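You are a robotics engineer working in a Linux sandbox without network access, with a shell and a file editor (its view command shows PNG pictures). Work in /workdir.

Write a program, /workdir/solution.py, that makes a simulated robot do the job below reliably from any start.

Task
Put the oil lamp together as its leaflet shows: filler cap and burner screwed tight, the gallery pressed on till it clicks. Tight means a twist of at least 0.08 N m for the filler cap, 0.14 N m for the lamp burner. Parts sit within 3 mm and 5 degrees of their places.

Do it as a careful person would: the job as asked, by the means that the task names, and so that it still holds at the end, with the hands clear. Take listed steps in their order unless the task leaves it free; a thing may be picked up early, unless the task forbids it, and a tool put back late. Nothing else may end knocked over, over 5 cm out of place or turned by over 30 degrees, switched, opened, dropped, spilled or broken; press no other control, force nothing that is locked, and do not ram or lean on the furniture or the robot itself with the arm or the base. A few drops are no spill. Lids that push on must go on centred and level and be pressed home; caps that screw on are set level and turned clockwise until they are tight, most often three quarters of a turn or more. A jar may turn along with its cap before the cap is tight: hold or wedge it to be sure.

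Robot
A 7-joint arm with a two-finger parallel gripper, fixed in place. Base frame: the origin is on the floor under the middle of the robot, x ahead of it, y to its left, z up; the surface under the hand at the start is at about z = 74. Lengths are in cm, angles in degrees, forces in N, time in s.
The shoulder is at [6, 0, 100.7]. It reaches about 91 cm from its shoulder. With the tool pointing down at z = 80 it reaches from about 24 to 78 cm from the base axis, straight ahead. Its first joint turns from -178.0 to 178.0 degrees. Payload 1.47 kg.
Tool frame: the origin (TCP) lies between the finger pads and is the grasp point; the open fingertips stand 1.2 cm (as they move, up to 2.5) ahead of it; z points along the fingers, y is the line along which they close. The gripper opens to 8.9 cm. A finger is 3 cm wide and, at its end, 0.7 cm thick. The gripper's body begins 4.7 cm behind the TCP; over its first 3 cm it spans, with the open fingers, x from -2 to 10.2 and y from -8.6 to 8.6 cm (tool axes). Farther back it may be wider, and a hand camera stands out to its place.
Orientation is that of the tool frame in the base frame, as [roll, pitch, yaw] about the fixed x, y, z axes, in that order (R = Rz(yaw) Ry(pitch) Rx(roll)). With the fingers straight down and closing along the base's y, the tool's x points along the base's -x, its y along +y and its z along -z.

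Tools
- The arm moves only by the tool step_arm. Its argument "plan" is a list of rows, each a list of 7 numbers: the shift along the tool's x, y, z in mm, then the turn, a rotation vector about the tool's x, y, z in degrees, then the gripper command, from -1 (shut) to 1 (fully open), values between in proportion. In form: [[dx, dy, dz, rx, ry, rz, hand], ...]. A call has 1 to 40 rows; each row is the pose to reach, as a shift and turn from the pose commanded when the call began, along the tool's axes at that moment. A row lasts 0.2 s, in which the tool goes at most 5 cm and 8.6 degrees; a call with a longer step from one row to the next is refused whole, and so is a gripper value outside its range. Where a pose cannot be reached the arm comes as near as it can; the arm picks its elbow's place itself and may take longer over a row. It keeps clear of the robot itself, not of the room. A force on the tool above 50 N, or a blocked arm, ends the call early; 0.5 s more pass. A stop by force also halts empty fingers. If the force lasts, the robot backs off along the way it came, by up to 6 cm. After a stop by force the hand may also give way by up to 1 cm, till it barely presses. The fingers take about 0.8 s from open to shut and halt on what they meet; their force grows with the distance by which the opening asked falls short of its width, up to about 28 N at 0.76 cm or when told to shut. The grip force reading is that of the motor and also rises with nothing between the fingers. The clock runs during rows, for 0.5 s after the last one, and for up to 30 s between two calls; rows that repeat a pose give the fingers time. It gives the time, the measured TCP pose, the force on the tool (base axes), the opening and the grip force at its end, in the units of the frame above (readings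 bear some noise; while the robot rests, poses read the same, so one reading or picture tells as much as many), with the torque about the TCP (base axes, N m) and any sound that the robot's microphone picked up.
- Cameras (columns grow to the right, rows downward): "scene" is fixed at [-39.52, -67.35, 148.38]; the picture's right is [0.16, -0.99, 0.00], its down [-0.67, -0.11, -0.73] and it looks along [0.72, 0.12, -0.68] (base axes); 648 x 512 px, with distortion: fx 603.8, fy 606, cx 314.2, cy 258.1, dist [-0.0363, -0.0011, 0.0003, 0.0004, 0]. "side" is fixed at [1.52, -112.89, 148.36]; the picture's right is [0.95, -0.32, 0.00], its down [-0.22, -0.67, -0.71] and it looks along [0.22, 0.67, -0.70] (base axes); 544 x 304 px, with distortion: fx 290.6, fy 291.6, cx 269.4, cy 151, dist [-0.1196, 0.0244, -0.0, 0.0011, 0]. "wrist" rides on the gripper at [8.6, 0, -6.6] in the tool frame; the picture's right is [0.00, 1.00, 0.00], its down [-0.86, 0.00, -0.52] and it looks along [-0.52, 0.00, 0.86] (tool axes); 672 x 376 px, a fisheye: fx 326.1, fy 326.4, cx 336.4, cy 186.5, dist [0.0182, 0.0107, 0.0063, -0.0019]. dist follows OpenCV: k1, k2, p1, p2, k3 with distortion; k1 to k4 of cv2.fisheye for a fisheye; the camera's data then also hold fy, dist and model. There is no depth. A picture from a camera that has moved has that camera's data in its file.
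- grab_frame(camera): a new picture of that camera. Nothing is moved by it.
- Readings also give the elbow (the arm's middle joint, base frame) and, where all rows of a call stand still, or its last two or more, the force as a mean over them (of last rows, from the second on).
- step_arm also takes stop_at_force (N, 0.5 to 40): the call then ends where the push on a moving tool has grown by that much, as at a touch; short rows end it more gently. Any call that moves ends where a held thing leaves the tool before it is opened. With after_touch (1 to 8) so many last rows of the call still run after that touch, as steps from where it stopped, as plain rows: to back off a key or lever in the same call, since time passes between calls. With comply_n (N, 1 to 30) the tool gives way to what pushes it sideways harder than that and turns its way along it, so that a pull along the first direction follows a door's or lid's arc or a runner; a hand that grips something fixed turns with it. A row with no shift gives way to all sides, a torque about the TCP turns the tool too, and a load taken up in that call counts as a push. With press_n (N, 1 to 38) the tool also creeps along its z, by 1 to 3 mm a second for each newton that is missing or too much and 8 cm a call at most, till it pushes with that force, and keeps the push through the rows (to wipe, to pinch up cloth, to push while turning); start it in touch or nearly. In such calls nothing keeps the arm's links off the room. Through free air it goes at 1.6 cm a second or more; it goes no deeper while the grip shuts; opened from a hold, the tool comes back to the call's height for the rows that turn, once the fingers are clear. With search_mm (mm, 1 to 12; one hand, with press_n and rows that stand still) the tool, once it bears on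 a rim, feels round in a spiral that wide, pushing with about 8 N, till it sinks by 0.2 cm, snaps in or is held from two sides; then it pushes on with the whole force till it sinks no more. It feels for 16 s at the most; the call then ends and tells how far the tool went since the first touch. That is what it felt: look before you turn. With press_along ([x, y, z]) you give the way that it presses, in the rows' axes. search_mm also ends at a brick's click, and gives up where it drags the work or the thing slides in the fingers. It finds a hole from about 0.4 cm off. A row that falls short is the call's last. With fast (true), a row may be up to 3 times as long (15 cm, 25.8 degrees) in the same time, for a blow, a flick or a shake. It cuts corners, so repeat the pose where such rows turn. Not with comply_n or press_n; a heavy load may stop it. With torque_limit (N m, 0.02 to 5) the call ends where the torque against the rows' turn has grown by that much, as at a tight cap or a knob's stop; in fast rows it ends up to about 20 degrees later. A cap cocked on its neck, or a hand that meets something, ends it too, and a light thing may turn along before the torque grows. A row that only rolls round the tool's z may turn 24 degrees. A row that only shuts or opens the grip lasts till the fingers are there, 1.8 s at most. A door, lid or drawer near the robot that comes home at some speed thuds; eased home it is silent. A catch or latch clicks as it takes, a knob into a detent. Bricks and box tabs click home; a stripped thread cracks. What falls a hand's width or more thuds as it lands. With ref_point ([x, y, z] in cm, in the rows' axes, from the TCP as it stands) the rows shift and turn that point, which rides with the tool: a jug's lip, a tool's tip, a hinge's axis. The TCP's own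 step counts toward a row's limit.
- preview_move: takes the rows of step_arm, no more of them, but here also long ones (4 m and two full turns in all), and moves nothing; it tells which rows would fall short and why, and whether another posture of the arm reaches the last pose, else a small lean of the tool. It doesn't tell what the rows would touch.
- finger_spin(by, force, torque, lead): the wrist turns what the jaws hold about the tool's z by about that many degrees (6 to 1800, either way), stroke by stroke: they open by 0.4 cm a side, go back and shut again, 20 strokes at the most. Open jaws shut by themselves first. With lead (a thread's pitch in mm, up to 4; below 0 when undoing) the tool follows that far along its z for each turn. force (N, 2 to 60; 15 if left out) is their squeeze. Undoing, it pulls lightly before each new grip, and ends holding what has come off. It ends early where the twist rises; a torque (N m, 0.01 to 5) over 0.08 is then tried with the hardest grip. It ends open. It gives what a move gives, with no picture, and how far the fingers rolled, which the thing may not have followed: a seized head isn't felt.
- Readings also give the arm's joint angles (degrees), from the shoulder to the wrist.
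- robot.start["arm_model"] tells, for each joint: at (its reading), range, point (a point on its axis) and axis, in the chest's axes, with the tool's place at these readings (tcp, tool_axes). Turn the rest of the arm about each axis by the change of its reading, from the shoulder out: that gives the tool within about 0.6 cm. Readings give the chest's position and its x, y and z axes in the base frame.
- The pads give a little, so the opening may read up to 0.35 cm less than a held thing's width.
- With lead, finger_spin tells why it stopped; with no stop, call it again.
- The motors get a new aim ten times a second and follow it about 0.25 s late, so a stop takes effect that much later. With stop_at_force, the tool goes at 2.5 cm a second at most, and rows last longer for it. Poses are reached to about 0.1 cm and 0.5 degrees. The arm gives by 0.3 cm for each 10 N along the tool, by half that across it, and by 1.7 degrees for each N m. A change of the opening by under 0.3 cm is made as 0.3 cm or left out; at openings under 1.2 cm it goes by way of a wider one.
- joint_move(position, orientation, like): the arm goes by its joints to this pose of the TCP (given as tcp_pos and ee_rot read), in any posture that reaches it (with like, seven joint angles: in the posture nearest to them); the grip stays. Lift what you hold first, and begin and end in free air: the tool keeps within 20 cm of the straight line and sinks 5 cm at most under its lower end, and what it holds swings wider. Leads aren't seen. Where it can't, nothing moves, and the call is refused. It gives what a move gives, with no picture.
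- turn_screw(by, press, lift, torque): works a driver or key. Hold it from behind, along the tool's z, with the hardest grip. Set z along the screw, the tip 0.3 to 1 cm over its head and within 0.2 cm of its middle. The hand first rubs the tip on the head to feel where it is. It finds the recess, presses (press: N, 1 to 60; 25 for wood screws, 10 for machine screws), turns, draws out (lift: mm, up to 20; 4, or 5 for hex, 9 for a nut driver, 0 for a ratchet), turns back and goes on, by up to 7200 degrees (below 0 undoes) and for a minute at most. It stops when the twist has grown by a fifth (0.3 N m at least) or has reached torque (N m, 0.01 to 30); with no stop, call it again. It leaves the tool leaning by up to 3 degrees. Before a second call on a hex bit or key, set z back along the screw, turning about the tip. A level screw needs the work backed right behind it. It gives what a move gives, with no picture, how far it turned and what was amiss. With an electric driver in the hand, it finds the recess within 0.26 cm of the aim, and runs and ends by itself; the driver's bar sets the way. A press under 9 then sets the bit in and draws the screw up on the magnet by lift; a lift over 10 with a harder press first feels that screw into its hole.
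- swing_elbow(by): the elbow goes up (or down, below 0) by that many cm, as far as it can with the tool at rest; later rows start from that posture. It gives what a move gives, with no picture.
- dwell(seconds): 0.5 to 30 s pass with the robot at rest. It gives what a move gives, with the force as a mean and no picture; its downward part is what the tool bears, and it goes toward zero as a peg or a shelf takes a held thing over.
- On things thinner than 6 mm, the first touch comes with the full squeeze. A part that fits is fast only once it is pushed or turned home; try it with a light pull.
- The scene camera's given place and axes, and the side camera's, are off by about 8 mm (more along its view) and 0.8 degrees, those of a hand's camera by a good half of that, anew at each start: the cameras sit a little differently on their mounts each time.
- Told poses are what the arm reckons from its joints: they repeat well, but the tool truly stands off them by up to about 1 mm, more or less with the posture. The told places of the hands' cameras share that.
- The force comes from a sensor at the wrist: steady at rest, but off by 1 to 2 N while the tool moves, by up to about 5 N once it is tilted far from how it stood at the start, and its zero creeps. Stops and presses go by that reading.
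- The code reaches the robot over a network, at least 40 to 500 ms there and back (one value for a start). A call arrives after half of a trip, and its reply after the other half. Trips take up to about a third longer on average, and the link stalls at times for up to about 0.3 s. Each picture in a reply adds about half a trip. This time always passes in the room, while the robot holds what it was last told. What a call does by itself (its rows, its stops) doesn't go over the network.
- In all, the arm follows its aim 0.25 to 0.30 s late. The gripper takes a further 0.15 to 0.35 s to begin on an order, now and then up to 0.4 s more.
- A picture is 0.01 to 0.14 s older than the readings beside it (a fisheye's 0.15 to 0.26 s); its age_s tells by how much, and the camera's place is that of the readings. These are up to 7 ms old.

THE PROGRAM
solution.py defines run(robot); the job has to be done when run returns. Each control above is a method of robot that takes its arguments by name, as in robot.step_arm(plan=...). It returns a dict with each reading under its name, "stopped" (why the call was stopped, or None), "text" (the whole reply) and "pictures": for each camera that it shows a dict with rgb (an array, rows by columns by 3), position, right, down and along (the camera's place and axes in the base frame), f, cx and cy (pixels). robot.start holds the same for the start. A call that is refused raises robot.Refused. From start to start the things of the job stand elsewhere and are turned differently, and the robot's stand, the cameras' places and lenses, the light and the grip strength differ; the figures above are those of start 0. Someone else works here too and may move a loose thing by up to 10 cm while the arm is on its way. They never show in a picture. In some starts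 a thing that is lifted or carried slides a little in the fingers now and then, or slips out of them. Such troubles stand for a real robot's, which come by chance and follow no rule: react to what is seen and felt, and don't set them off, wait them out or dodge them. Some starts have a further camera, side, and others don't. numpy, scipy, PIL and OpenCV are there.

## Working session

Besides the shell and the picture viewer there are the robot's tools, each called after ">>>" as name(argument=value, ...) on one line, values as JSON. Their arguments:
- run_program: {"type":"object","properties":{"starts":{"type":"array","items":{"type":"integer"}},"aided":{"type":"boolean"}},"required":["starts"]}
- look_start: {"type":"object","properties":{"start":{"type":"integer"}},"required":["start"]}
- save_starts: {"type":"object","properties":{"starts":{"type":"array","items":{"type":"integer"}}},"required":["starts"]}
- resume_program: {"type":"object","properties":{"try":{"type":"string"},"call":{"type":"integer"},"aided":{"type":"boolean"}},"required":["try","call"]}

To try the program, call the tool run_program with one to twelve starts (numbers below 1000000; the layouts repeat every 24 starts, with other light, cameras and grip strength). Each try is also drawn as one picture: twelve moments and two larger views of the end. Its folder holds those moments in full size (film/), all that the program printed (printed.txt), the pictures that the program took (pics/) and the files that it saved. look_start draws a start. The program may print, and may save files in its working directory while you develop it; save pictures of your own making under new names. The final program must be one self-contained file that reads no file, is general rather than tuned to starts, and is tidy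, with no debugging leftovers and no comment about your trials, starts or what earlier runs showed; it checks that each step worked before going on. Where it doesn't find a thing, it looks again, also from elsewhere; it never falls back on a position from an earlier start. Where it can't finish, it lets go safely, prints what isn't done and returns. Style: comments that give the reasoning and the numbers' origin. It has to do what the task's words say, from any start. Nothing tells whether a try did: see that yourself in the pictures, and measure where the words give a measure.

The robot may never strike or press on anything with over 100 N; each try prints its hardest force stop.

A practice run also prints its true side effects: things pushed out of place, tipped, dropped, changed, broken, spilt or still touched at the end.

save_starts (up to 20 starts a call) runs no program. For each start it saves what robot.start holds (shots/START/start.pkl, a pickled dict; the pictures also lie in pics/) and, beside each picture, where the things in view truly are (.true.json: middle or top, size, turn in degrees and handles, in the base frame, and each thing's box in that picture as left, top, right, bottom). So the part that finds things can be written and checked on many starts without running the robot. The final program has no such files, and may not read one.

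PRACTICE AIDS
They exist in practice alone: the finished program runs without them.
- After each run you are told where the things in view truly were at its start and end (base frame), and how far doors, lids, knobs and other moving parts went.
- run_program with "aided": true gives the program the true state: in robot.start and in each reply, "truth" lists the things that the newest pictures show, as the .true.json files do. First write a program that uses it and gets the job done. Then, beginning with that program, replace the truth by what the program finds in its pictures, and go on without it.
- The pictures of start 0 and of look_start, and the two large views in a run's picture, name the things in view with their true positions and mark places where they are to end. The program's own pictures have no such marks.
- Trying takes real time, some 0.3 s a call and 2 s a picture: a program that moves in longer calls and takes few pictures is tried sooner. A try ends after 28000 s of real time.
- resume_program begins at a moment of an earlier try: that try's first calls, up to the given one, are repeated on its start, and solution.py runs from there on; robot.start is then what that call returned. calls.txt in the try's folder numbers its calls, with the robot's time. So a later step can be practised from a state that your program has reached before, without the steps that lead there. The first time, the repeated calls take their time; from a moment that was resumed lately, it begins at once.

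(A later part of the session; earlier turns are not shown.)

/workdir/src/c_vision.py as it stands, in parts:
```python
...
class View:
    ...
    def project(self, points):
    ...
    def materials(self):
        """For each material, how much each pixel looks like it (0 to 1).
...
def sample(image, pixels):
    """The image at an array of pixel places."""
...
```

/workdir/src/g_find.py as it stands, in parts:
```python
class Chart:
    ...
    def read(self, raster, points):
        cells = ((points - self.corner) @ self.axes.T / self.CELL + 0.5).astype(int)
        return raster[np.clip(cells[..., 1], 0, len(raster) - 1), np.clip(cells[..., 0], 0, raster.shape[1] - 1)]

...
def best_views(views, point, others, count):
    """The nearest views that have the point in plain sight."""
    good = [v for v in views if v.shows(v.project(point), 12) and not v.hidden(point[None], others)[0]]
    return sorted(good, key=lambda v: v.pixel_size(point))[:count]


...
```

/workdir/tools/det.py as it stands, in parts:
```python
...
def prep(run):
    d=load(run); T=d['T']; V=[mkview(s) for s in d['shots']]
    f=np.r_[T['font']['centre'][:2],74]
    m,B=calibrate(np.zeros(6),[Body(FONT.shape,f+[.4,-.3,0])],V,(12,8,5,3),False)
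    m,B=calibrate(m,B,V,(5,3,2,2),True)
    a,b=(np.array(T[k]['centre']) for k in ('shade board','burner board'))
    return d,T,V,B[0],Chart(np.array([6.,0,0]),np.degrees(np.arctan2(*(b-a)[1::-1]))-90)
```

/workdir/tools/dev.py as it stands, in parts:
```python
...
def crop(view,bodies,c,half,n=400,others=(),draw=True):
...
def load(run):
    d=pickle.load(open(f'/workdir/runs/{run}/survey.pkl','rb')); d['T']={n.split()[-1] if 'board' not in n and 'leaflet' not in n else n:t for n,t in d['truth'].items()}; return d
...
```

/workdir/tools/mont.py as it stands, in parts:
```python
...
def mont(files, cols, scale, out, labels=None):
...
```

```bash
cd /workdir; cat src/d_hand.py src/e_arm.py src/f_parts.py
```

```text
FULL_OPENING = 8.88
CAMERA = np.array([8.65, 0.0, -6.65])
CAMERA_AXIS = np.array([-0.517, 0.0, 0.856])


def fingertip(opening):
    """How far the fingertips stand ahead of the TCP: they ride on parallel links 5.5 cm long."""
    return np.sqrt(5.5 ** 2 - (opening / 2 - 0.9) ** 2) - 3.0


def finger_boxes(opening):
    """Pads, their backs, the knuckles and the outer links, as ranges of x, y and z in the tool frame."""
    y, z = opening / 2, fingertip(opening)
    one = [((-1.5, 1.5), (y, y + 0.7), (z - 4.2, z)),
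           ((-0.9, 0.9), (y + 0.7, y + 1.35), (z - 4.2, z - 0.9)),
           ((-1.5, 1.5), (y - 0.1, y + 2.1), (z - 7.0, z - 3.9)),
           ((-1.0, 1.0), (y + 2.1, y + 5.7 - 0.14 * opening), (-11.0, min(z - 5.2, -4.2)))]
    return np.array(one + [(xs, (-ys[1], -ys[0]), zs) for xs, ys, zs in one])


def pad_edges(opening):
    """Points and tangents on the straight edges of the open fingertips that the hand's camera sees against the room."""
    ends = np.array([[(-1.1, 0.12, 0), (1.0, 0.12, 0)], [(-1.43, 0, -2.4), (-1.43, 0, -0.5)],
                     [(1.3, 0.35, 0), (1.3, 0.6, 0)], [(1.4, 0.83, -0.8), (1.4, 0.83, -0.2)]])
    ends = ends + [0, opening / 2, fingertip(opening)]
    starts, stops = (np.r_[ends, ends * [1, -1, 1]] + [0, 0.05, 0]).transpose(1, 0, 2)
    return np.linspace(starts, stops, 6).reshape(-1, 3), np.tile(unit(stops - starts), (6, 1))


def box_points(box, gap):
    """Points at most `gap` apart on the faces of a box."""
    ticks = [np.linspace(low, high, int(np.ceil((high - low) / gap)) + 1) for low, high in box]
    points = np.stack(np.meshgrid(*ticks), -1).reshape(-1, 3)
    return points[(points[:, :, None] == np.asarray(box)).any((1, 2))]


def hand_boxes(opening):
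    """The fingers, then the body, the wrist, the camera, its bracket and the box across from it, grown by 3 mm."""
    return np.r_[finger_boxes(opening), [
        ((-2.8, 2.8), (-5.5, 5.5), (-7.5, -4.4)),
        ((-4.0, 4.0), (-5.5, 5.5), (-16.0, -7.5)), ((-4.3, 4.3), (-4.3, 4.3), (-30.0, -16.0)),
        ((7.0, 10.8), (-1.8, 1.8), (-10.5, -6.5)), ((3.7, 8.3), (-1.2, 1.2), (-13.0, -9.0)),
        ((-6.5, -3.7), (-2.5, 2.5), (-12.5, -8.2))]]


def hand_points(opening):
    """Points on the hand in the tool frame, densest on the pads."""
    gaps = [0.6, 1.0, 1.5, 2.0] * 2 + [1.7, 2.2, 3.0, 1.5, 2.0, 2.0]
    return np.concatenate([box_points(box, gap) for box, gap in zip(hand_boxes(opening), gaps)])


def placed(points, p, R):
    """Points of the tool frame in the base frame, for rows of tool poses."""
    return points @ np.swapaxes(R, -1, -2) + p[..., None, :]


def aim(yaw, tilt):
    """The tool leaning from straight down by `tilt` toward the heading `yaw`, where its camera then is."""
    return turn(UP, yaw) @ turn([0, 1, 0], -tilt) @ np.diag([1.0, -1.0, -1.0])


class Arm:
    """The robot's calls, in base-frame poses, and its kinematics."""

    def __init__(self, robot):
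        self.robot = robot
        self.opening = FULL_OPENING
        self.read(robot.start)
        model = robot.start["arm_model"]
        chest, chest_axes = np.array(robot.start["chest position"]), np.array(robot.start["chest axes"])
        self.limits = np.array(model["range"]).T
        tool_axes = Rotation.from_matrix((np.array(model["tool_axes"]) @ chest_axes).T).as_matrix()
        self.zero = np.array(model["at"]), np.array(model["tcp"]) @ chest_axes + chest, tool_axes
        self.pivots = np.array(model["point"]) @ chest_axes + chest
        self.hinges = unit(np.array(model["axis"]) @ chest_axes)
        self.shoulder = self.pivots[0]

    def read(self, reply):
        self.p = np.array(reply["tcp_pos"], float)
        self.R = Rotation.from_euler("xyz", reply["ee_rot"], degrees=True).as_matrix()
        self.q = np.array(reply["joint angles"], float)
        self.width = reply["gripper_width"]
        self.force = np.array(reply["force"], float)
        self.reply, self.stopped = reply, reply["stopped"] or ""
        return reply

    def forward(self, q):
        """Tool poses, joint places and joint axes for rows of joint angles."""
        q0, p0, R0 = self.zero
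        change = np.radians(np.atleast_2d(q) - q0)[..., None, None]
        R, t = np.tile(np.eye(3), (len(change), 1, 1)), np.zeros(3)
        pivots, hinges = [], []
        for j, (pivot, hinge) in enumerate(zip(self.pivots, self.hinges)):
            pivots.append(R @ pivot + t)
            hinges.append(R @ hinge)
            K = np.cross(np.eye(3), hinge)
            R = R @ (np.eye(3) + np.sin(change[:, j]) * K + (1 - np.cos(change[:, j])) * K @ K)
            t = pivots[-1] - R @ pivot
        return R @ p0 + t, R @ R0, np.stack(pivots, 1), np.stack(hinges, 1)

    def inverse(self, p, R, q, rounds=40):
        """Joint angles near rows q that give poses (p, R) with the elbow up, and which of them do."""
        q = np.array(np.atleast_2d(q), float)
        for left in range(rounds, 0, -1):
            at, axes, pivots, hinges = self.forward(q)
            error = np.c_[(p - at) / 30, Rotation.from_matrix(R @ axes.transpose(0, 2, 1)).as_rotvec()]
            Jt = np.concatenate([np.cross(hinges, at[:, None] - pivots) / 30, hinges], 2)
            J = Jt.transpose(0, 2, 1)
            wish = -np.radians(q) * [0, 0, 0.2, 0, 0.02, 0, 0] * (left > 6)
            rest = error[..., None] - J @ wish[..., None]
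            step = wish + (Jt @ np.linalg.solve(J @ Jt + 1e-3 * np.eye(6), rest))[..., 0]
            step *= np.minimum(1, 0.5 / (np.abs(step).max(1, keepdims=True) + 1e-9))
            q = np.clip(q + np.degrees(step), self.limits[0] + 8, self.limits[1] - 8)
        return q, np.linalg.norm(error, axis=1) < 0.003

    def postures(self, p, R):
        """A posture for each of the poses (p, R), and a cost that is infinite where there is none."""
        p, R = np.reshape(p, (-1, 3)), np.reshape(R, (-1, 3, 3))
        bearing = np.arctan2(p[:, 1] - self.shoulder[1], p[:, 0] - self.shoulder[0])
        seed = np.tile([0.0, 20, 0, 100, 0, 60, 0], (len(p), 1))
        seed[:, 0] = np.degrees(bearing)
        # Start the last joint at the roll that the pose asks for.
        axes = self.forward(seed)[1]
        rest = Rotation.from_matrix(axes.transpose(0, 2, 1) @ R).as_quat()
        seed[:, 6] = (np.degrees(2 * np.arctan2(rest[:, 2], rest[:, 3])) + 180) % 360 - 180
        q, good = self.inverse(p, R, seed)
        # The arm is straight with its elbow joint at 23 degrees and folded at 160; near both it moves badly.
        cramp = np.maximum(55 - q[:, 3], 0) + np.maximum(q[:, 3] - 135, 0)
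        cost = np.abs(q[:, 2]) / 60 + (q[:, 4] / 100) ** 2 + (q[:, 6] / 130) ** 4 + (cramp / 16) ** 2
        return q, np.where(good & (q[:, 3] > 33) & (q[:, 3] < 155) & (np.abs(q[:, 2]) < 45), cost, np.inf)

    def bearing(self, p):
        return np.degrees(np.arctan2(p[1] - self.shoulder[1], p[0] - self.shoulder[0]))

    def sweep(self, a, b):
        """Postures from a to b, so close that one row leads from each to the next (5 cm, 8.6 degrees)."""
        p, R = self.forward(np.linspace(a, b, 21))[:2]
        turned = Rotation.from_matrix(R[1:] @ R[:-1].transpose(0, 2, 1)).magnitude()
        rows = 20 * max(np.linalg.norm(np.diff(p, axis=0), axis=1).max() / 4.0, np.degrees(turned.max()) / 7.5)
        return np.linspace(a, b, int(rows) + 2)

    def run(self, poses, **options):
        """Send rows that lead through the poses, given in the base frame."""
        hand = float(np.clip(2 * self.opening / FULL_OPENING - 1, -1, 1))
        plan = [[*map(float, self.R.T @ (p - self.p) * 10),
                 *map(float, Rotation.from_matrix(self.R.T @ R).as_rotvec(degrees=True)), hand] for p, R in poses]
        return self.read(self.robot.step_arm(plan=plan, **options))

    def move(self, p, R=None, stride=3.0, **options):
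        """Go along a straight line in rows of at most `stride` cm."""
        swivel = Rotation.from_matrix(self.R.T @ (self.R if R is None else R)).as_rotvec()
        rows = int(np.clip(np.ceil(max(np.linalg.norm(p - self.p) / stride, np.linalg.norm(swivel) / 0.12)), 1, 39))
        shares = np.r_[1:rows + 1, rows] / rows
        return self.run([(self.p + (p - self.p) * s, self.R @ Rotation.from_rotvec(swivel * s).as_matrix())
                         for s in shares], **options)

    def shift(self, by, **options):
        return self.move(self.p + by, **options)

    def grip(self, opening):
        self.opening = min(opening, FULL_OPENING)
        return self.run([(self.p, self.R)])

    def follow(self, postures, p, R):
        """Go through the tool poses of these postures to the pose (p, R) of the last one."""
        at, axes = self.forward(postures)[:2]
        # The model is a few mm off the readings; that is faded from the one end to the other.
        share = np.linspace(0, 1, len(at))[:, None]
        at = at + (self.p - at[0]) * (1 - share) + (p - at[-1]) * share
        poses = list(zip(at[1:-1], axes[1:-1])) + [(p, R)] * 2
        while poses:
            rows, poses = poses[:40], poses[40:]
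            self.run(rows)
            if "force" in self.stopped or "left the tool" in self.stopped or self.off(*rows[-1]) > 1:
                return

    def off(self, p, R):
        """How far the tool is from a pose: cm, with 3 degrees counted as one."""
        return max(np.linalg.norm(p - self.p), np.degrees(Rotation.from_matrix(R @ self.R.T).magnitude()) / 3)

    def settle(self, p, R, posture):
        """Take the planned posture: under rows the arm's own choice of joints drifts toward their limits."""
        euler = Rotation.from_matrix(R).as_euler("xyz", degrees=True)
        self.read(self.robot.joint_move(position=list(map(float, p)), orientation=euler.tolist(), like=posture.tolist()))


@dataclass(eq=False)
class Part:
    """A part of the lamp. Its heights count from its underside, `meets` and `seat` from the font's."""

    name: str
    material: str
    shape: Shape
    grip: tuple = None  # width, lowest and highest point of the wall that the fingers take
    meets: float = 0.0  # where its underside first comes to a tight passage
    seat: float = 0.0  # where its underside ends
    twist: float = 0.0  # N m that it is tightened with, if it screws on


# The outlines are measured in close pictures of the hand's camera; they are good to about 0.2 mm.
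FONT = Part("font", "brass", Shape([
    (0, 0), (5.97, 0), (5.97, 0.5), (5.0, 1.0), (3.4, 1.72), (1.78, 2.2), (1.78, 2.8), (3.8, 3.66), (6.17, 5.26),
    (6.17, 7.4), (4.73, 8.0), (1.87, 8.47), (1.87, 9.8), (0.79, 9.8), (0.79, 13.55), (0.57, 13.55), (0.57, 10), (0, 10)]))
NECK = Shape([(0, 0), (0.7, 0), (0.7, 1.2), (0, 1.2)])
CAP = Part("filler cap", "brass", Shape([
    (0, 1.4), (0.8, 1.4), (0.8, 0), (1.08, 0), (1.08, 1.58), (0.91, 1.8), (0, 1.8)]),
    (2.17, 0.0, 1.6), 9.15, 8.2, 0.12)
WICK = Part("wick", "pale", Shape([(0.87, 0), (1.16, 0), (1.16, 4), (0.87, 4)]), (2.31, 0.0, 4.0), 13.55, 9.8)
BURNER = Part("burner", "brass", Shape([
    (1.95, 0), (2.42, 0), (2.42, 1.3), (2.6, 1.3), (2.6, 1.45), (1.47, 1.45), (1.47, 4.66), (1.23, 4.66),
    (1.23, 1.25), (1.95, 1.25)]), (2.93, 1.45, 4.66), 12.55, 8.67, 0.2)
RING = Part("shade ring", "dark", Shape(
    [(6.0, 0.67), (6.88, 0.67), (6.88, 1.98), (6.65, 1.98), (6.65, 0.9), (6.0, 0.9)],
    [(1.55, 0), (2.41, 0), (2.41, 0.3), (1.55, 0.3)]), (0.3, 0.9, 1.98), 13.33, 10.12)
GALLERY = Part("gallery", "brass", Shape([
    (1.53, 0), (1.85, 0), (1.85, 1.2), (2.55, 1.2), (2.55, 2.95), (2.28, 2.95), (2.28, 1.47), (1.53, 1.47)]),
    (5.09, 1.2, 2.95), 13.33, 10.62)
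SPREADER = Part("flame spreader", "pale", Shape([
    (0, 0), (0.49, 0), (0.49, 1.6), (0.78, 1.6), (0.78, 2.0), (0.94, 2.12), (0.94, 3.15), (0.75, 3.4), (0, 3.4)]),
    (1.87, 2.12, 3.15), 13.55, 12.0)
CHIMNEY = Part("chimney", "glass", Shape([
    (0, 0), (2.18, 0), (2.18, 2.6), (2.47, 4.06), (2.62, 5.5), (2.46, 7.24), (1.93, 10.34), (1.82, 14.5), (0, 14.5)],
    clear=True), (3.78, 10.5, 14.5), 13.57, 12.07)
SHADE = Part("shade", "pale", Shape([
    (6.16, 0), (6.49, 0), (6.47, 1.62), (5.98, 3.86), (4.81, 6.0), (3.25, 7.3), (3.25, 9.0), (2.89, 9.0),
    (2.89, 7.3), (5.6, 4.1)]), (6.5, 7.3, 9.0), 12.1, 11.07)
COVER = Part("dust cover", "brass", Shape([
    (0, 0), (1.5, 0), (1.5, 0.7), (2.22, 0.7), (2.22, 0.92), (0.7, 1.2), (0.7, 2.6), (0, 2.8)]),
    (1.39, 1.2, 2.6), 26.57, 25.85)
LEAFLET_ORDER = CAP, WICK, BURNER, RING, GALLERY, SPREADER, CHIMNEY, SHADE, COVER
```

```bash
cd /workdir; cat src/g_find.py; cat tools/dev.py tools/det.py tools/det1.py tools/x4.py tools/build.py
```

```text
class Chart:
    """A raster over the table: columns run along its front edge, rows away from the robot."""

    CELL = 0.4

    def __init__(self, origin, bearing):
        self.axes = np.array([heading(bearing + 90), heading(bearing)])
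        self.corner = origin * [1, 1, 0] + np.array([-75.0, 15.0]) @ self.axes
        steps = np.stack(np.meshgrid(np.arange(0, 150, self.CELL), np.arange(0, 100, self.CELL)), -1)
        self.points = self.corner + steps @ self.axes

    def read(self, raster, points):
        cells = ((points - self.corner) @ self.axes.T / self.CELL + 0.5).astype(int)
        return raster[np.clip(cells[..., 1], 0, len(raster) - 1), np.clip(cells[..., 0], 0, raster.shape[1] - 1)]

    def votes(self, views, height):
        """For each material, the share of the views that see it at this height; steep views count most."""
        points = self.points + UP * height
        sums, count = {}, 0.05
        for view in views:
            pixels = view.project(points)
            weight = view.shows(pixels) * unit(view.eye - points)[..., 2] ** 3
            count = count + weight
            for name, looks in view.materials.items():
                sums[name] = sums.get(name, 0) + sample(looks, pixels) * weight
        return {name: (total / count).astype(np.float32) for name, total in sums.items()}

    def peaks(self, raster, size, least):
        """Places of the raster's local highs after a blur of this size, the highest first."""
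        smooth = blur(raster, size / self.CELL)
        tops = (smooth == cv2.dilate(smooth, np.ones((7, 7)))) & (smooth > least)
        return self.points[tops][np.argsort(-smooth[tops])]


def best_views(views, point, others, count):
    """The nearest views that have the point in plain sight."""
    good = [v for v in views if v.shows(v.project(point), 12) and not v.hidden(point[None], others)[0]]
    return sorted(good, key=lambda v: v.pixel_size(point))[:count]


def resting_tilts(shape):
    """Tilts at which a shape lies on a side of its hull, and two at which it may lean on a board's edge."""
    hull = cv2.convexHull(np.r_[shape.outline, shape.outline * [-1, 1]].astype(np.float32))[:, 0]
    sides = np.roll(hull, -1, 0) - hull
    wide = sides[(sides[:, 1] >= 0) & (np.linalg.norm(sides, axis=1) > 0.22 * shape.height)]
    return {0, 14, 28, *(round(tilt / 5) * 5 for tilt in np.degrees(np.arctan2(wide[:, 1], wide[:, 0])))}


def resting(shape, axis, place):
    """The shape with its middle over `place` and its lowest point at the height of `place`."""
    low = (shape.outline[:, 1] * axis[2] - shape.outline[:, 0] * np.hypot(*axis[:2])).min()
    return Body(shape, place - axis * [1, 1, 0] * shape.height / 2 - UP * low, axis)


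def likeness(part, body, views, others):
    """How surely the views show the part as this body: by its edges and, but for glass, by its colour."""
    score, looks = support(body, views, others), []
    if part.shape.clear:
        return score
    points = placed(part.shape.skin(part.shape.bound / 3), body.base, body.frame)
    for view in views:
        pixels = view.project(points)
        pixels = pixels[view.shows(pixels) & ~view.hidden(points, others)]
        # Hollows and the underside lie in shadow.
        looks += list(np.maximum(sample(view.materials[part.material], pixels), 0.5 * sample(view.materials["dark"], pixels)))
    return score * min(1, np.mean(looks) / 0.5) if looks else 0.0


def open_end_down(cap, views):
    """The cap, turned end for end if its darker end isn't the open one: its outline hardly tells them apart."""
    def darkness(body):
        rim, hole = (placed(spun(np.tile([r, 0.0], (12, 1)), np.arange(12) * np.pi / 6), body.base, body.frame)
                     for r in (0.93, 0.4))
        return sum(np.log(sample(v.image[..., 0], v.project(rim)).mean() / sample(v.image[..., 0], v.project(hole)).mean()) - 0.08
                   for v in views if angle(v.eye - body.base, -body.axis) < 68)

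    flipped = Body(cap.shape, cap.at(cap.shape.height), -cap.axis)
    return max(cap, flipped, key=darkness)


def search(part, places, radius, tilts, views, others):
    """The likeliest body of the part within `radius` of any of the places, at any of the tilts, and its likeness."""
    shape, ticks = part.shape, np.arange(-radius, radius + 0.1, 0.3)
    # A part rests on the table, on a board 1 cm thick, or on both.
    shifts = np.stack(np.meshgrid(ticks, ticks, [0.0, 1.0] if tilts == {0} else [0.0, 0.5, 1.0]), -1).reshape(-1, 3)
    found = []
    for place in places:
        seen_by = best_views(views, place + UP * (TABLE + 2), others, 4)
        for tilt in tilts if len(seen_by) > 1 else ():
            for yaw in np.linspace(0, 360, int(np.sin(np.radians(tilt)) * (16 + 3 * shape.bound)) + 1, endpoint=False):
                body = resting(shape, turn(heading(yaw), tilt) @ UP, place + UP * TABLE)
                scores = scan(body, shifts, seen_by, others)
                found.append((scores.max(), body.moved(np.eye(3), shifts[scores.argmax()])))
    best = 0.0, None
    for _, body in sorted(found, key=lambda entry: -entry[0])[:8]:
        seen_by = best_views(views, body.middle, others, 6)
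        body = fit([body], seen_by, others, reaches=(3, 2, 2))[0]
        if part is CAP:
            body = fit([open_end_down(body, seen_by)], seen_by, others, reaches=(2, 2))[0]
        best = max(best, (likeness(part, body, seen_by, others), body), key=lambda entry: entry[0])
    return best


def floor_heights(chart, views):
    """The height of all that isn't a loose part: the table, its boards, the block on one, the leaflets and walls."""
    low, level, high = (chart.votes(views, TABLE + height) for height in (0, 1, 2.6))
    heights = np.full(low["wood"].shape, TABLE, np.float32)
    for outline in boards(level["green"]):
        board = cv2.fillConvexPoly(np.zeros(heights.shape, np.uint8), np.round(outline).astype(np.int32), 1)
        heights[board > 0] = TABLE + 1
        block = cv2.morphologyEx((high["wood"] > 0.5) * cv2.erode(board, np.ones((5, 5))), cv2.MORPH_OPEN, np.ones((3, 3)))
        heights[cv2.dilate(block, np.ones((5, 5))) > 0] = TABLE + 2.7
    # Going outward, the table is free up to where paper or wall begins. The median passes over single parts.
    start = int(20 / chart.CELL)
    free = np.where(heights > TABLE, 1.0, np.minimum(0.3 * low["brass"] + 3 * (low["wood"] + low["green"]) - 1, 1))
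    foot = start + np.cumsum(np.where(free > 0, free, 3 * free)[start:], 0).argmax(0)
    foot = minimum_filter(median_filter(foot, int(30 / chart.CELL)), 7)
    # The leaflets lean back by 27 degrees; 23 and a cm of margin are assumed.
    beyond = (np.arange(len(heights))[:, None] - foot) * chart.CELL + 1
    return np.maximum(heights, TABLE + 2.35 * beyond)


def boards(green):
    """Corner cells of the two largest green patches, each squared off over what stands on it."""
    patches = cv2.findContours((green > 0.5).astype(np.uint8), cv2.RETR_EXTERNAL, cv2.CHAIN_APPROX_NONE)[0]
    return [cv2.boxPoints(cv2.minAreaRect(patch)) for patch in sorted(patches, key=cv2.contourArea)[-2:]]


def detect(part, chart, open_ground, votes, views, others):
    """The part's body anywhere on the open ground, or None."""
    shape = part.shape
    for other in others:
        open_ground = open_ground & (np.linalg.norm((chart.points - other.middle)[..., :2], axis=2) > other.shape.radius)
    if shape.clear:
        # Glass has no colour of its own, so the ground is gone over tile by tile.
        places, radius = chart.points[::15, ::15][open_ground[::15, ::15]], 3.0
    else:
        looks = (votes[part.material] + 0.5 * votes["dark"] * (part.material != "dark")) * open_ground
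        size = 0.5 * shape.radius
        places = chart.peaks(looks - blur(looks, 3 * size / chart.CELL), size, 0.04)
        places, radius = places[chart.read(open_ground, places)][:8], 0.6 + 0.3 * shape.bound
    score, body = search(part, places, radius, {0}, views, others)
    if score < SURE:
        score, body = max((score, body), search(part, places, radius, resting_tilts(shape), views, others), key=lambda entry: entry[0])
    return score, body
import sys,pickle,glob,json,os,time
sys.path.insert(0,'/workdir/tools')
from mont import mont
for f in sorted(glob.glob('/workdir/src/[a-y]_*.py')): exec(compile(open(f).read(),f,'exec'))
np.set_printoptions(precision=3,suppress=True,linewidth=170)
def crop(view,bodies,c,half,n=400,others=(),draw=True):
    d=unit(c-view.eye); r=unit(np.cross(d,UP)); up=np.cross(r,d)
    u,v=np.meshgrid(np.linspace(-half,half,n),np.linspace(half,-half,n))
    im=cv2.remap(view.image[:,:,::-1].copy(),view.project(c+u[...,None]*r+v[...,None]*up).astype(np.float32),None,cv2.INTER_CUBIC)
    im=np.clip(im*min(2.0,120/im.mean()),0,255).astype(np.uint8)
    for b in bodies if draw else []:
        P,_,_=view.outline(b,[o for o in list(bodies)+list(others) if o is not b],gap=2.5); con=np.ones(len(P))
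        q=P-view.eye; q=view.eye+q*(np.linalg.norm(c-view.eye)/(q@d))[:,None]-c
        for x,y,k in zip((q@r+half)/2/half*(n-1),(half-q@up)/2/half*(n-1),con): cv2.circle(im,(int(round(x)),int(round(y))),1,(255,0,255) if k else (255,255,0),-1)
    return im
def load(run):
    d=pickle.load(open(f'/workdir/runs/{run}/survey.pkl','rb')); d['T']={n.split()[-1] if 'board' not in n and 'leaflet' not in n else n:t for n,t in d['truth'].items()}; return d
def mkview(s,mount=np.zeros(6)):
    v=View(s['pic'],mount)
    v.add_fingers(s['p'],s['R'],s['w'])
    return v
RUNS=sorted(os.path.basename(os.path.dirname(f)) for f in glob.glob('/workdir/runs/02[01]_*/survey.pkl'))
exec(open('/workdir/tools/dev.py').read())
KEY={FONT:'font',CAP:'cap',WICK:'wick',BURNER:'burner',RING:'ring',GALLERY:'gallery',SPREADER:'spreader',CHIMNEY:'chimney',SHADE:'shade',COVER:'cover'}
def prep(run):
    d=load(run); T=d['T']; V=[mkview(s) for s in d['shots']]
    f=np.r_[T['font']['centre'][:2],74]
    m,B=calibrate(np.zeros(6),[Body(FONT.shape,f+[.4,-.3,0])],V,(12,8,5,3),False)
    m,B=calibrate(m,B,V,(5,3,2,2),True)
    a,b=(np.array(T[k]['centre']) for k in ('shade board','burner board'))
    return d,T,V,B[0],Chart(np.array([6.,0,0]),np.degrees(np.arctan2(*(b-a)[1::-1]))-90)
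exec(open('/workdir/tools/det.py').read())
SURE=float(os.environ.get('SURE',9))
def one(run):
    d,T,V,font,C=prep(run); H=floor_heights(C,V); votes=C.votes(V,TABLE+1.7); found=[font]; out=run[4:]+' '
    for p in (SHADE,RING,BURNER,GALLERY,COVER,WICK,SPREADER,CAP,CHIMNEY):
        t=time.time(); 
        if p is CHIMNEY: s,b=search(p,C.points[::15,::15][(H<TABLE+3)[::15,::15]],3,{0},V,found)
        else: s,b=detect(p,C,H<TABLE+3,votes,V,found)
        tr=T[KEY[p]]
        if b is None: out+=f'{KEY[p]} NONE | '; continue
        e=np.linalg.norm(b.middle-tr['centre']); ea=angle(b.axis,UP)-tr['tilt']
        if p is WICK: ea=min(abs(ea),abs(180-angle(b.axis,UP)-tr['tilt']))
        out+=f"{KEY[p][:3]} {s:.2f}"+(f" t{tr['tilt']:.0f}" if tr['tilt'] else '')+(f' E{e:.1f}/{ea:.0f}' if e>0.3 or abs(ea)>4 else '')+f' {time.time()-t:.0f}s|'
        found.append(b)
    return out,np.clip((H-TABLE)*30,0,255).astype(np.uint8)[::-1,::-1]
from multiprocessing import Pool
cv2.setNumThreads(1)
runs=[r for r in RUNS if any(a in r for a in sys.argv[1:])]
with Pool(2) as P: R=P.map(one,runs,1)
for o,_ in R: print(o)
mont([cv2.cvtColor(h.copy(),cv2.COLOR_GRAY2BGR) for _,h in R],4,0.8,'v/a.png')
import pickle
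np.set_printoptions(precision=2,suppress=True,linewidth=170)
def go(a,p,R):
    q,c=a.postures(p,R)
    if not np.isfinite(c[0]): return False
    a.follow(a.sweep(a.q,q[0]),p,R); d=np.abs(a.q-q[0]).max()
    e=np.linalg.norm(a.forward(q[0])[2][0,3]-a.reply['elbow'])
    if e>6 or np.abs(a.q-q[0])[4:].max()>20 or a.off(p,R)>1: print('settle',e.round(),(a.q-q[0]).round(),a.stopped[:60]); a.settle(p,R,q[0])
    return True
def run(robot):
    a=Arm(robot); out=[]; T={t['name']:t for t in robot.start['truth']}
    def shot(tag):
        d=robot.grab_frame(camera='wrist'); T.update({t['name']:t for t in d['truth']})
        out.append(dict(tag=tag,pic=d['pictures']['wrist'],p=a.p,R=a.R,w=a.width,truth=d['truth']))
    font=np.array(T['lamp font']['centre']); mid=a.bearing(font); side=1 if a.bearing(a.p)<mid else -1
    for k in np.arange(-4,5)*side:
        az=mid+9*k; R=aim(az,35 if k%2 else 25); c=np.r_[a.shoulder[:2],113]+heading(az)*(62 if k%2 else 48)
        if go(a,c-R@CAMERA,R): shot('arc')
    for yaw,tilt,dist in [(0,60,30),(70,10,27),(135,0,30),(-70,10,27),(-135,0,30)]:
        R=aim(mid+yaw,tilt); c=np.r_[font[:2],81]-R@CAMERA_AXIS*dist; p=c-R@CAMERA; p[2]=max(p[2],95)
        if go(a,p,R): shot('font')
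    print(len(out),a.reply['clock'])
    pickle.dump(dict(shots=out,truth=T,start={k:v for k,v in robot.start.items()}),open('survey.pkl','wb'))
import glob,sys
s=''.join(open(f).read() for f in sorted(glob.glob('/workdir/src/[a-y]_*.py')))
for f in sys.argv[1:]: s+='\n'+open(f).read()
open('/workdir/solution.py','w').write(s)
compile(s,'solution.py','exec')
```

View /workdir/start0/pics/000_scene.png

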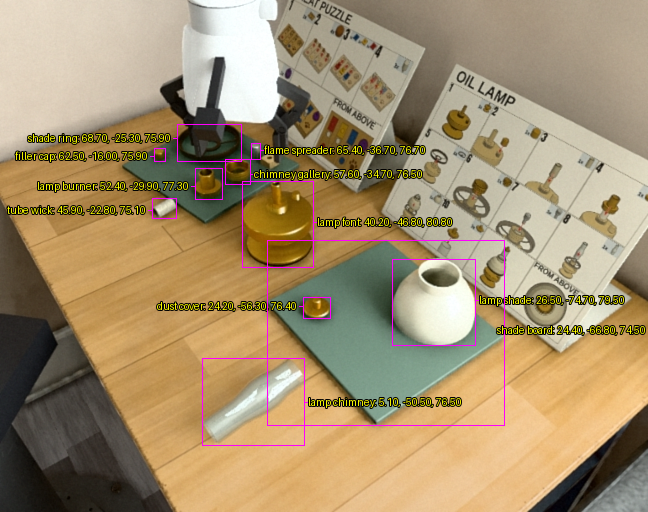

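```bash
cd /workdir; cat tools/xlib.py | head -120; cat tools/x3.py | head -80; cat tools/mont.py; ls runs | tr '\n' ' '
```

```text
import pickle,time
np.set_printoptions(precision=3,suppress=True,linewidth=170)
DOWN=np.diag([1.,-1,-1])
def tool(az,tilt=0,roll=0): return turn(UP,az)@turn([0,1,0],-tilt)@DOWN@turn(UP,roll)
class X:
    def __init__(s,robot):
        s.r=robot; s.n=0
        if 'arm_model' not in robot.start:
            d=pickle.load(open('/workdir/shots/1/start.pkl','rb')); st=robot.start; robot.start=d; s.a=Arm(robot); robot.start=st; s.a.read(st)
        else: s.a=Arm(robot)
    def say(s,tag):
        d=s.a.reply; extra={k:v for k,v in d.items() if k not in('text','tcp_pos','ee_rot','force','moment','gripper_width','grip_force','joint angles','elbow','chest position','chest axes','truth','pictures','clock','arm_model') and v is not None and 'joints allow' not in k and 'stops so' not in k and 'stopped in' not in k}; extra={k:(v[:50] if isinstance(v,str) else v) for k,v in extra.items()}
        print(tag,'t',d['clock'],s.a.p,d['ee_rot'],'F',d['force'],'M',d['moment'],'w',d['gripper_width'],d['grip_force'],extra)
    def truth(s,*names):
        for t in s.a.reply.get('truth',[]):
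            if t['name'].split()[-1] in names: print('   ',t['name'],t['centre'],t['yaw'],t['tilt'])
    def travel(s,p,R):
        a=s.a; q,c=a.postures(p,R); q=q[0]
        n=int(np.ceil(np.abs(q-a.q).max()/5))+1
        while True:
            P,Rs,_,_=a.forward(a.q+np.linspace(0,1,n+1)[:,None]*(q-a.q))
            if np.linalg.norm(np.diff(P,axis=0),axis=1).max()<4.3 and np.degrees(Rotation.from_matrix(Rs[1:]@Rs[:-1].transpose(0,2,1)).magnitude()).max()<7.6: break
            n+=2
        poses=list(zip(P[1:-1],Rs[1:-1]))+[(np.array(p,float),R)]*2
        for i in range(0,len(poses),40): a.run(poses[i:i+40])
        print('travel cost',c,'want',q.round(),'got',a.q,'err',a.p-p,a.reply['stopped'])
    def shot(s,name,cam='wrist'):
        d=s.r.grab_frame(camera=cam); pic=d['pictures'][cam]
        pickle.dump(dict(pic=pic,p=s.a.p,R=s.a.R,truth={t['name']:t for t in d.get('truth',[])},w=s.a.width),open(f'{name}.pkl','wb'))
        return pic
S={n:Shape(o,n=='chimney') for n,o in OUTLINES.items()}
MOUNT=pickle.load(open('/workdir/v/mount1.pkl','rb'))
def view(x,name):
    v=View(x.shot(name),MOUNT); a=x.a
    for b in finger_boxes(a.width):
        cv2.fillConvexPoly(v.blocked,cv2.convexHull(np.round(v.project(box_points(b,1)@a.R.T+a.p)).astype(np.int32)),1)
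    return v
def jm(x,p,R):
    a=x.a; q,c=a.postures(p,R); t=time.time()
    a.read(x.r.joint_move(position=[float(v) for v in p],orientation=Rotation.from_matrix(R).as_euler('xyz',degrees=True).tolist(),like=q[0].tolist())); print('jm',c,q[0].round(),a.q,a.p-p,round(time.time()-t,1))
def pick(x,n,base,R,h,depth,w,off=np.zeros(3),safe=93):
    a=x.a; b=Body(S[n],base); tcp=b.at(h)+off-R[:,2]*(fingertip(w)-depth)
    if a.p[2]<safe: a.shift(UP*(safe-a.p[2]))
    a.grip(w+1.6); jm(x,np.r_[tcp[:2],max(safe-6,tcp[2]+4)],R); a.move(tcp,R,stop_at_force=6,stride=1); x.say(n+' down')
    a.grip(0); x.say('grip'); x.truth(n)
    held=b.moved(a.R.T,-a.R.T@a.p); a.shift(UP*6); return held
def align(x,n,held,R,font,z,others=(),safe=0):
    a=x.a; b=held.moved(R,np.zeros(3)); tcp=font.at(z)-b.base
    if safe: jm(x,np.r_[a.p[:2]*0.8,safe],a.R)
    jm(x,tcp+UP*2.5,R); a.move(tcp,R)
    for k in range(2):
        v=view(x,f'{n}{k}'); b0=held.moved(a.R,a.p)
        b=fit(b0,[v],others,slack=(.5,.5,.05,5,1),axes=a.R[:,[0,2,1]]) if 0 else fit(b0,[v],others,slack=(.3,.1,.3,1,5),axes=a.R)
        f=fit(font,[v],[b,*others],slack=(.5,.5,.01,.01,.01))
        print('  inhand shift',a.R.T@(b.base-b0.base),'axis',b.axis,'font',f.base,'err',(f.base-b.base)[:2]); x.truth(n,'font')
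        if k==0: a.shift((f.base-b.base)*[1,1,0])
    return f,b
def run(robot):
    x=X(robot); a=x.a
    font=Body(S['font'],[65.6,-4.65,74])
    oth=[Body(S['gallery'],font.at(10.6)),Body(S['ring'],font.at(10.1)),Body(S['burner'],font.at(8.65)),Body(S['wick'],font.at(9.8))]
    R=tool(-35,25,0)
    held=pick(x,'cover',[67.2,-42.6,75],R,2.6,0.8,1.4,safe=100)
    view(x,'cover_held')
    a.shift(np.array([-6,3,22]))
    R=tool(-4,25,0)
    f,b=align(x,'cover',held,R,font,27.6,oth+[Body(S['shade'],font.at(11))])
    a.shift(-UP*3,stride=0.3,stop_at_force=3); x.say('in'); x.truth('cover'); view(x,'cover_in')
    a.grip(3.4); a.shift(UP*4); view(x,'cover_done'); x.truth('cover','chimney','shade')
    a.grip(8.88)
    for k,(az,t,z) in enumerate([(-4,60,104),(-4,85,97)]):
        R=tool(az,t,0); jm(x,np.r_[font.base[:2]-heading(az)[:2]*12,z],R); view(x,f'end{k}')
import sys, cv2, numpy as np
def mont(files, cols, scale, out, labels=None):
    ims=[cv2.imread(f) if isinstance(f,str) else f for f in files]
    ims=[cv2.resize(i,None,fx=scale,fy=scale,interpolation=cv2.INTER_CUBIC if scale>1 else cv2.INTER_AREA) for i in ims]
    h=max(i.shape[0] for i in ims); w=max(i.shape[1] for i in ims)
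    rows=(len(ims)+cols-1)//cols
    M=np.zeros((rows*h,cols*w,3),np.uint8)
    for k,i in enumerate(ims):
        r,c=divmod(k,cols); M[r*h:r*h+i.shape[0],c*w:c*w+i.shape[1]]=i
        if labels: cv2.putText(M,str(labels[k]),(c*w+4,r*h+16),0,0.55,(0,0,255),2)
    cv2.imwrite(out,M)
if __name__=='__main__':
    out,cols,scale=sys.argv[1],int(sys.argv[2]),float(sys.argv[3])
    mont(sys.argv[4:],cols,scale,out,[f.split('/')[-1][:12] for f in sys.argv[4:]])
004_start1 005_start1 006_start5 007_start5 008_start1 009_start1 010_start1 011_start1 012_start1 013_start1 014_start1 015_start1 016_start1 017_start1 018_start1 019_start0 019_start18 020_start0 020_start1 020_start10 020_start11 020_start2 020_start3 020_start4 020_start5 020_start6 020_start7 020_start8 020_start9 021_start13 021_start14 021_start17 021_start18 021_start21 021_start22 021_start23 021_start24 021_start28 021_start29 021_start33 
```

```bash
cd /workdir; cat > tools/lay.py <<'E'
import json,glob,numpy as np
for s in range(24):
    T={}
    for f in glob.glob(f'shots/{s}/pics/*.true.json')+glob.glob(f'shots/{s+24}/pics/*.true.json'):
        d=json.load(open(f))
        for t in (d if isinstance(d,list) else d.get('things',d)): T[t['name']]=t
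    o=f'{s:2d} '
    for n in ['lamp font','filler cap','tube wick','lamp burner','shade ring','chimney gallery','flame spreader','lamp chimney','lamp shade','dust cover']:
        t=T.get(n)
        if not t: o+=f'{n.split()[-1][:3]} --  '; continue
        c=np.array(t['centre']); r=np.hypot(c[0]-6,c[1]); b=np.degrees(np.arctan2(c[1],c[0]-6))
        o+=f"{n.split()[-1][:3]} {r:.0f}@{b:.0f}"+(f"/t{t['tilt']:.0f}" if t['tilt']>1 else '')+(f"/n{(t['yaw']-b+180)%360-180:.0f}" if n=='lamp font' else '')+' '
    print(o)
E
python3 tools/lay.py
```

```text
 0 fon 58@-54/n20 cap 59@-16 wic 46@-30/t90 bur 55@-33 rin 68@-22 gal 62@-34 spr 70@-32 chi 51@-91/t95 sha 77@-75 cov 59@-72 
 1 fon 60@-4/n-158 cap 58@27 wic 69@12 bur 57@36 rin 72@24 gal 60@14 spr 51@26 chi 59@-40 sha 70@-21 cov 75@-35 
 2 fon 65@-4/n-80 cap 62@20 wic 56@31 bur 47@20/t24 rin 68@29 gal 74@15 spr 68@11 chi 61@-39 sha 55@-24 cov 69@-33 
 3 fon 65@-53/n17 cap 60@-17 wic 56@-25 bur 50@-33 rin 71@-21 gal 65@-36 spr 70@-34 chi 68@-88 sha 76@-74 cov 59@-79 
 4 fon 61@-57/n10 cap 57@-22 wic 61@-29 bur 57@-37 rin 76@-26 gal 65@-37 spr 70@-39/t78 chi 63@-77 sha 81@-75 cov 69@-82 
 5 fon 63@-5/n-57 cap 72@10 wic 56@31 bur 48@17/t21 rin 69@21 gal 62@13 spr 59@21 chi 58@-31 sha 63@-45/t5 cov 73@-32 
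 6 fon 63@-18/n93 cap 65@4 wic 61@3 bur 50@21/t22 rin 67@17/t11 gal 48@1 spr 67@-2 chi 75@-50 sha 83@-39 cov 69@-46 
 7 fon 58@-62/n-170 cap 56@-38 wic 50@-31 bur 48@-40/t24 rin 69@-28 gal 65@-44 spr 56@-28 chi 77@-93 sha 76@-72 cov 59@-84/t29 
 8 fon 66@41/n-8 cap 64@73 wic 62@78 bur 55@65 rin 71@66 gal 64@57 spr 70@56 chi 68@7 sha 76@25 cov 59@17 
 9 fon 65@-13/n19 cap 71@5 wic 53@10 bur 51@0 rin 66@21/t13 gal 50@20 spr 55@25/t74 chi 75@-45 sha 73@-28 cov 61@-41 
10 fon 61@-2/n-86 cap 59@35 wic 72@10 bur 49@17 rin 68@22 gal 55@24 spr 61@32 chi 63@-37 sha 57@-23 cov 74@-29 
11 fon 65@-3/n63 cap 62@18 wic 61@34 bur 46@16/t25 rin 72@28 gal 60@11 spr 54@14 chi 75@-27 sha 67@-19 cov 54@-32/t32 
12 fon 66@-19/n-62 cap 58@17 wic 48@14 bur 47@3 rin 69@12 gal 60@-1 spr 53@15 chi 75@-50 sha 77@-37 cov 68@-44 
13 fon 62@-63/n41 cap 56@-29 wic 57@-24 bur 47@-43/t25 rin 69@-32 gal 62@-44 spr 53@-34 chi 76@-94 sha 83@-78 cov 64@-86 
14 fon 64@-14/n129 cap 51@20 wic 51@11 bur 49@1 rin 68@15 gal 59@1 spr 55@25/t90 chi 65@-39 sha 78@-33 cov 67@-48/t30 
15 fon 68@-57/n-180 cap 57@-19 wic 49@-33 bur 51@-42 rin 67@-29 gal 65@-41 spr 54@-27 chi 77@-87 sha 76@-74 cov 58@-79 
16 fon 63@-51/n3 cap 60@-35 wic 61@-21 bur 54@-27 rin 73@-23 gal 69@-33 spr 50@-38 chi 70@-84 sha 66@-71 cov 63@-86 
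17 fon 59@-6/n-93 cap 57@39/t90 wic 52@26 bur 50@15 rin 68@20 gal 58@10 spr 65@11 chi 71@-38 sha 73@-25 cov 59@-39 
18 fon 71@-58/n-166 cap 49@-19/t180 wic 57@-23 bur 46@-41/t21 rin 71@-28 gal 61@-43 spr 72@-42 chi 67@-90 sha 80@-81 cov 62@-85 
19 fon 60@-14/n134 cap 50@20 wic 53@14 bur 46@4 rin 67@20 gal 58@1 spr 70@7 chi 69@-30 sha 80@-39 cov 62@-43 
20 fon 65@-4/n100 cap 58@27 wic 57@21 bur 47@14/t22 rin 71@22 gal 62@11 spr 67@11 chi 55@-32 sha 69@-24 cov 73@-35 
21 fon 61@-61/n-78 cap 46@-38/t180 wic 70@-39 bur 55@-40 rin 69@-28 gal 64@-46 spr 65@-38 chi 71@-90 sha 74@-74 cov 64@-86 
22 fon 63@-4/n69 cap 47@25/t180 wic 56@22 bur 52@14 rin 66@31/t11 gal 61@11 spr 69@13 chi 66@-39 sha 75@-29 cov 55@-31 
23 fon 65@-14/n-105 cap 59@11 wic 44@4/t90 bur 68@10 rin 63@23 gal 60@4 spr 51@9 chi 72@-47 sha 82@-36 cov 62@-35 
```

```bash
cd /workdir; cat > tools/sp.py <<'E'
exec(open('/workdir/tools/det.py').read())
ims=[]
for run in ['021_start24','021_start28','021_start33','021_start14','021_start22']:
    d,T,V,font,C=prep(run); c=np.array(T['spreader']['centre'])
    for v in best_views(V,c,[font],4):
        ims.append(crop(v,[],c,3.2,n=160))
    v=best_views(V,c,[font],1)[0]; px=v.project(c[None]+np.array([[0,0,0],[0,0,.6],[0,0,1.2]]))
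    print(run,T['spreader']['tilt'],sample(v.image,px).round().tolist(),{k:sample(m,px).round(1).tolist() for k,m in v.materials.items() if sample(m,px).max()>.1})
mont(ims,8,1,'v/a.png')
E
export OMP_NUM_THREADS=1 OPENBLAS_NUM_THREADS=1; python3 tools/sp.py; grep -h -v "grab_frame" runs/00[89]_start1/calls.txt | cut -c1-150 | tail -20
```

```text
021_start24 0 [[176.0, 156.0, 136.0], [178.0, 157.0, 138.0], [178.0, 157.0, 138.0]] {'pale': [1.0, 1.0, 1.0]}
021_start28 78 [[164.0, 157.0, 150.0], [125.0, 113.0, 101.0], [92.0, 80.0, 65.0]] {'pale': [1.0, 1.0, 1.0]}
021_start33 74 [[136.0, 122.0, 107.0], [141.0, 126.0, 110.0], [139.0, 124.0, 108.0]] {'pale': [1.0, 1.0, 1.0]}
021_start14 90 [[151.0, 139.0, 123.0], [146.0, 135.0, 120.0], [139.0, 129.0, 115.0]] {'pale': [1.0, 1.0, 1.0]}
021_start22 0 [[141.0, 139.0, 130.0], [140.0, 129.0, 119.0], [132.0, 117.0, 106.0]] {'pale': [1.0, 1.0, 1.0]}
29 80.0 s finger_spin
1 1.8 s step_arm
2 6.4 s step_arm
3 7.7 s step_arm
5 9.4 s step_arm
7 11.2 s step_arm
9 13.0 s step_arm
11 14.6 s step_arm
13 16.4 s step_arm
15 18.1 s step_arm
17 20.2 s step_arm
19 22.3 s step_arm
21 24.7 s step_arm
22 28.0 s step_arm
23 29.4 s step_arm
25 33.1 s step_arm
27 52.5 s finger_spin
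29 80.0 s finger_spin
30 103.8 s finger_spin
32 116.1 s finger_spin
```

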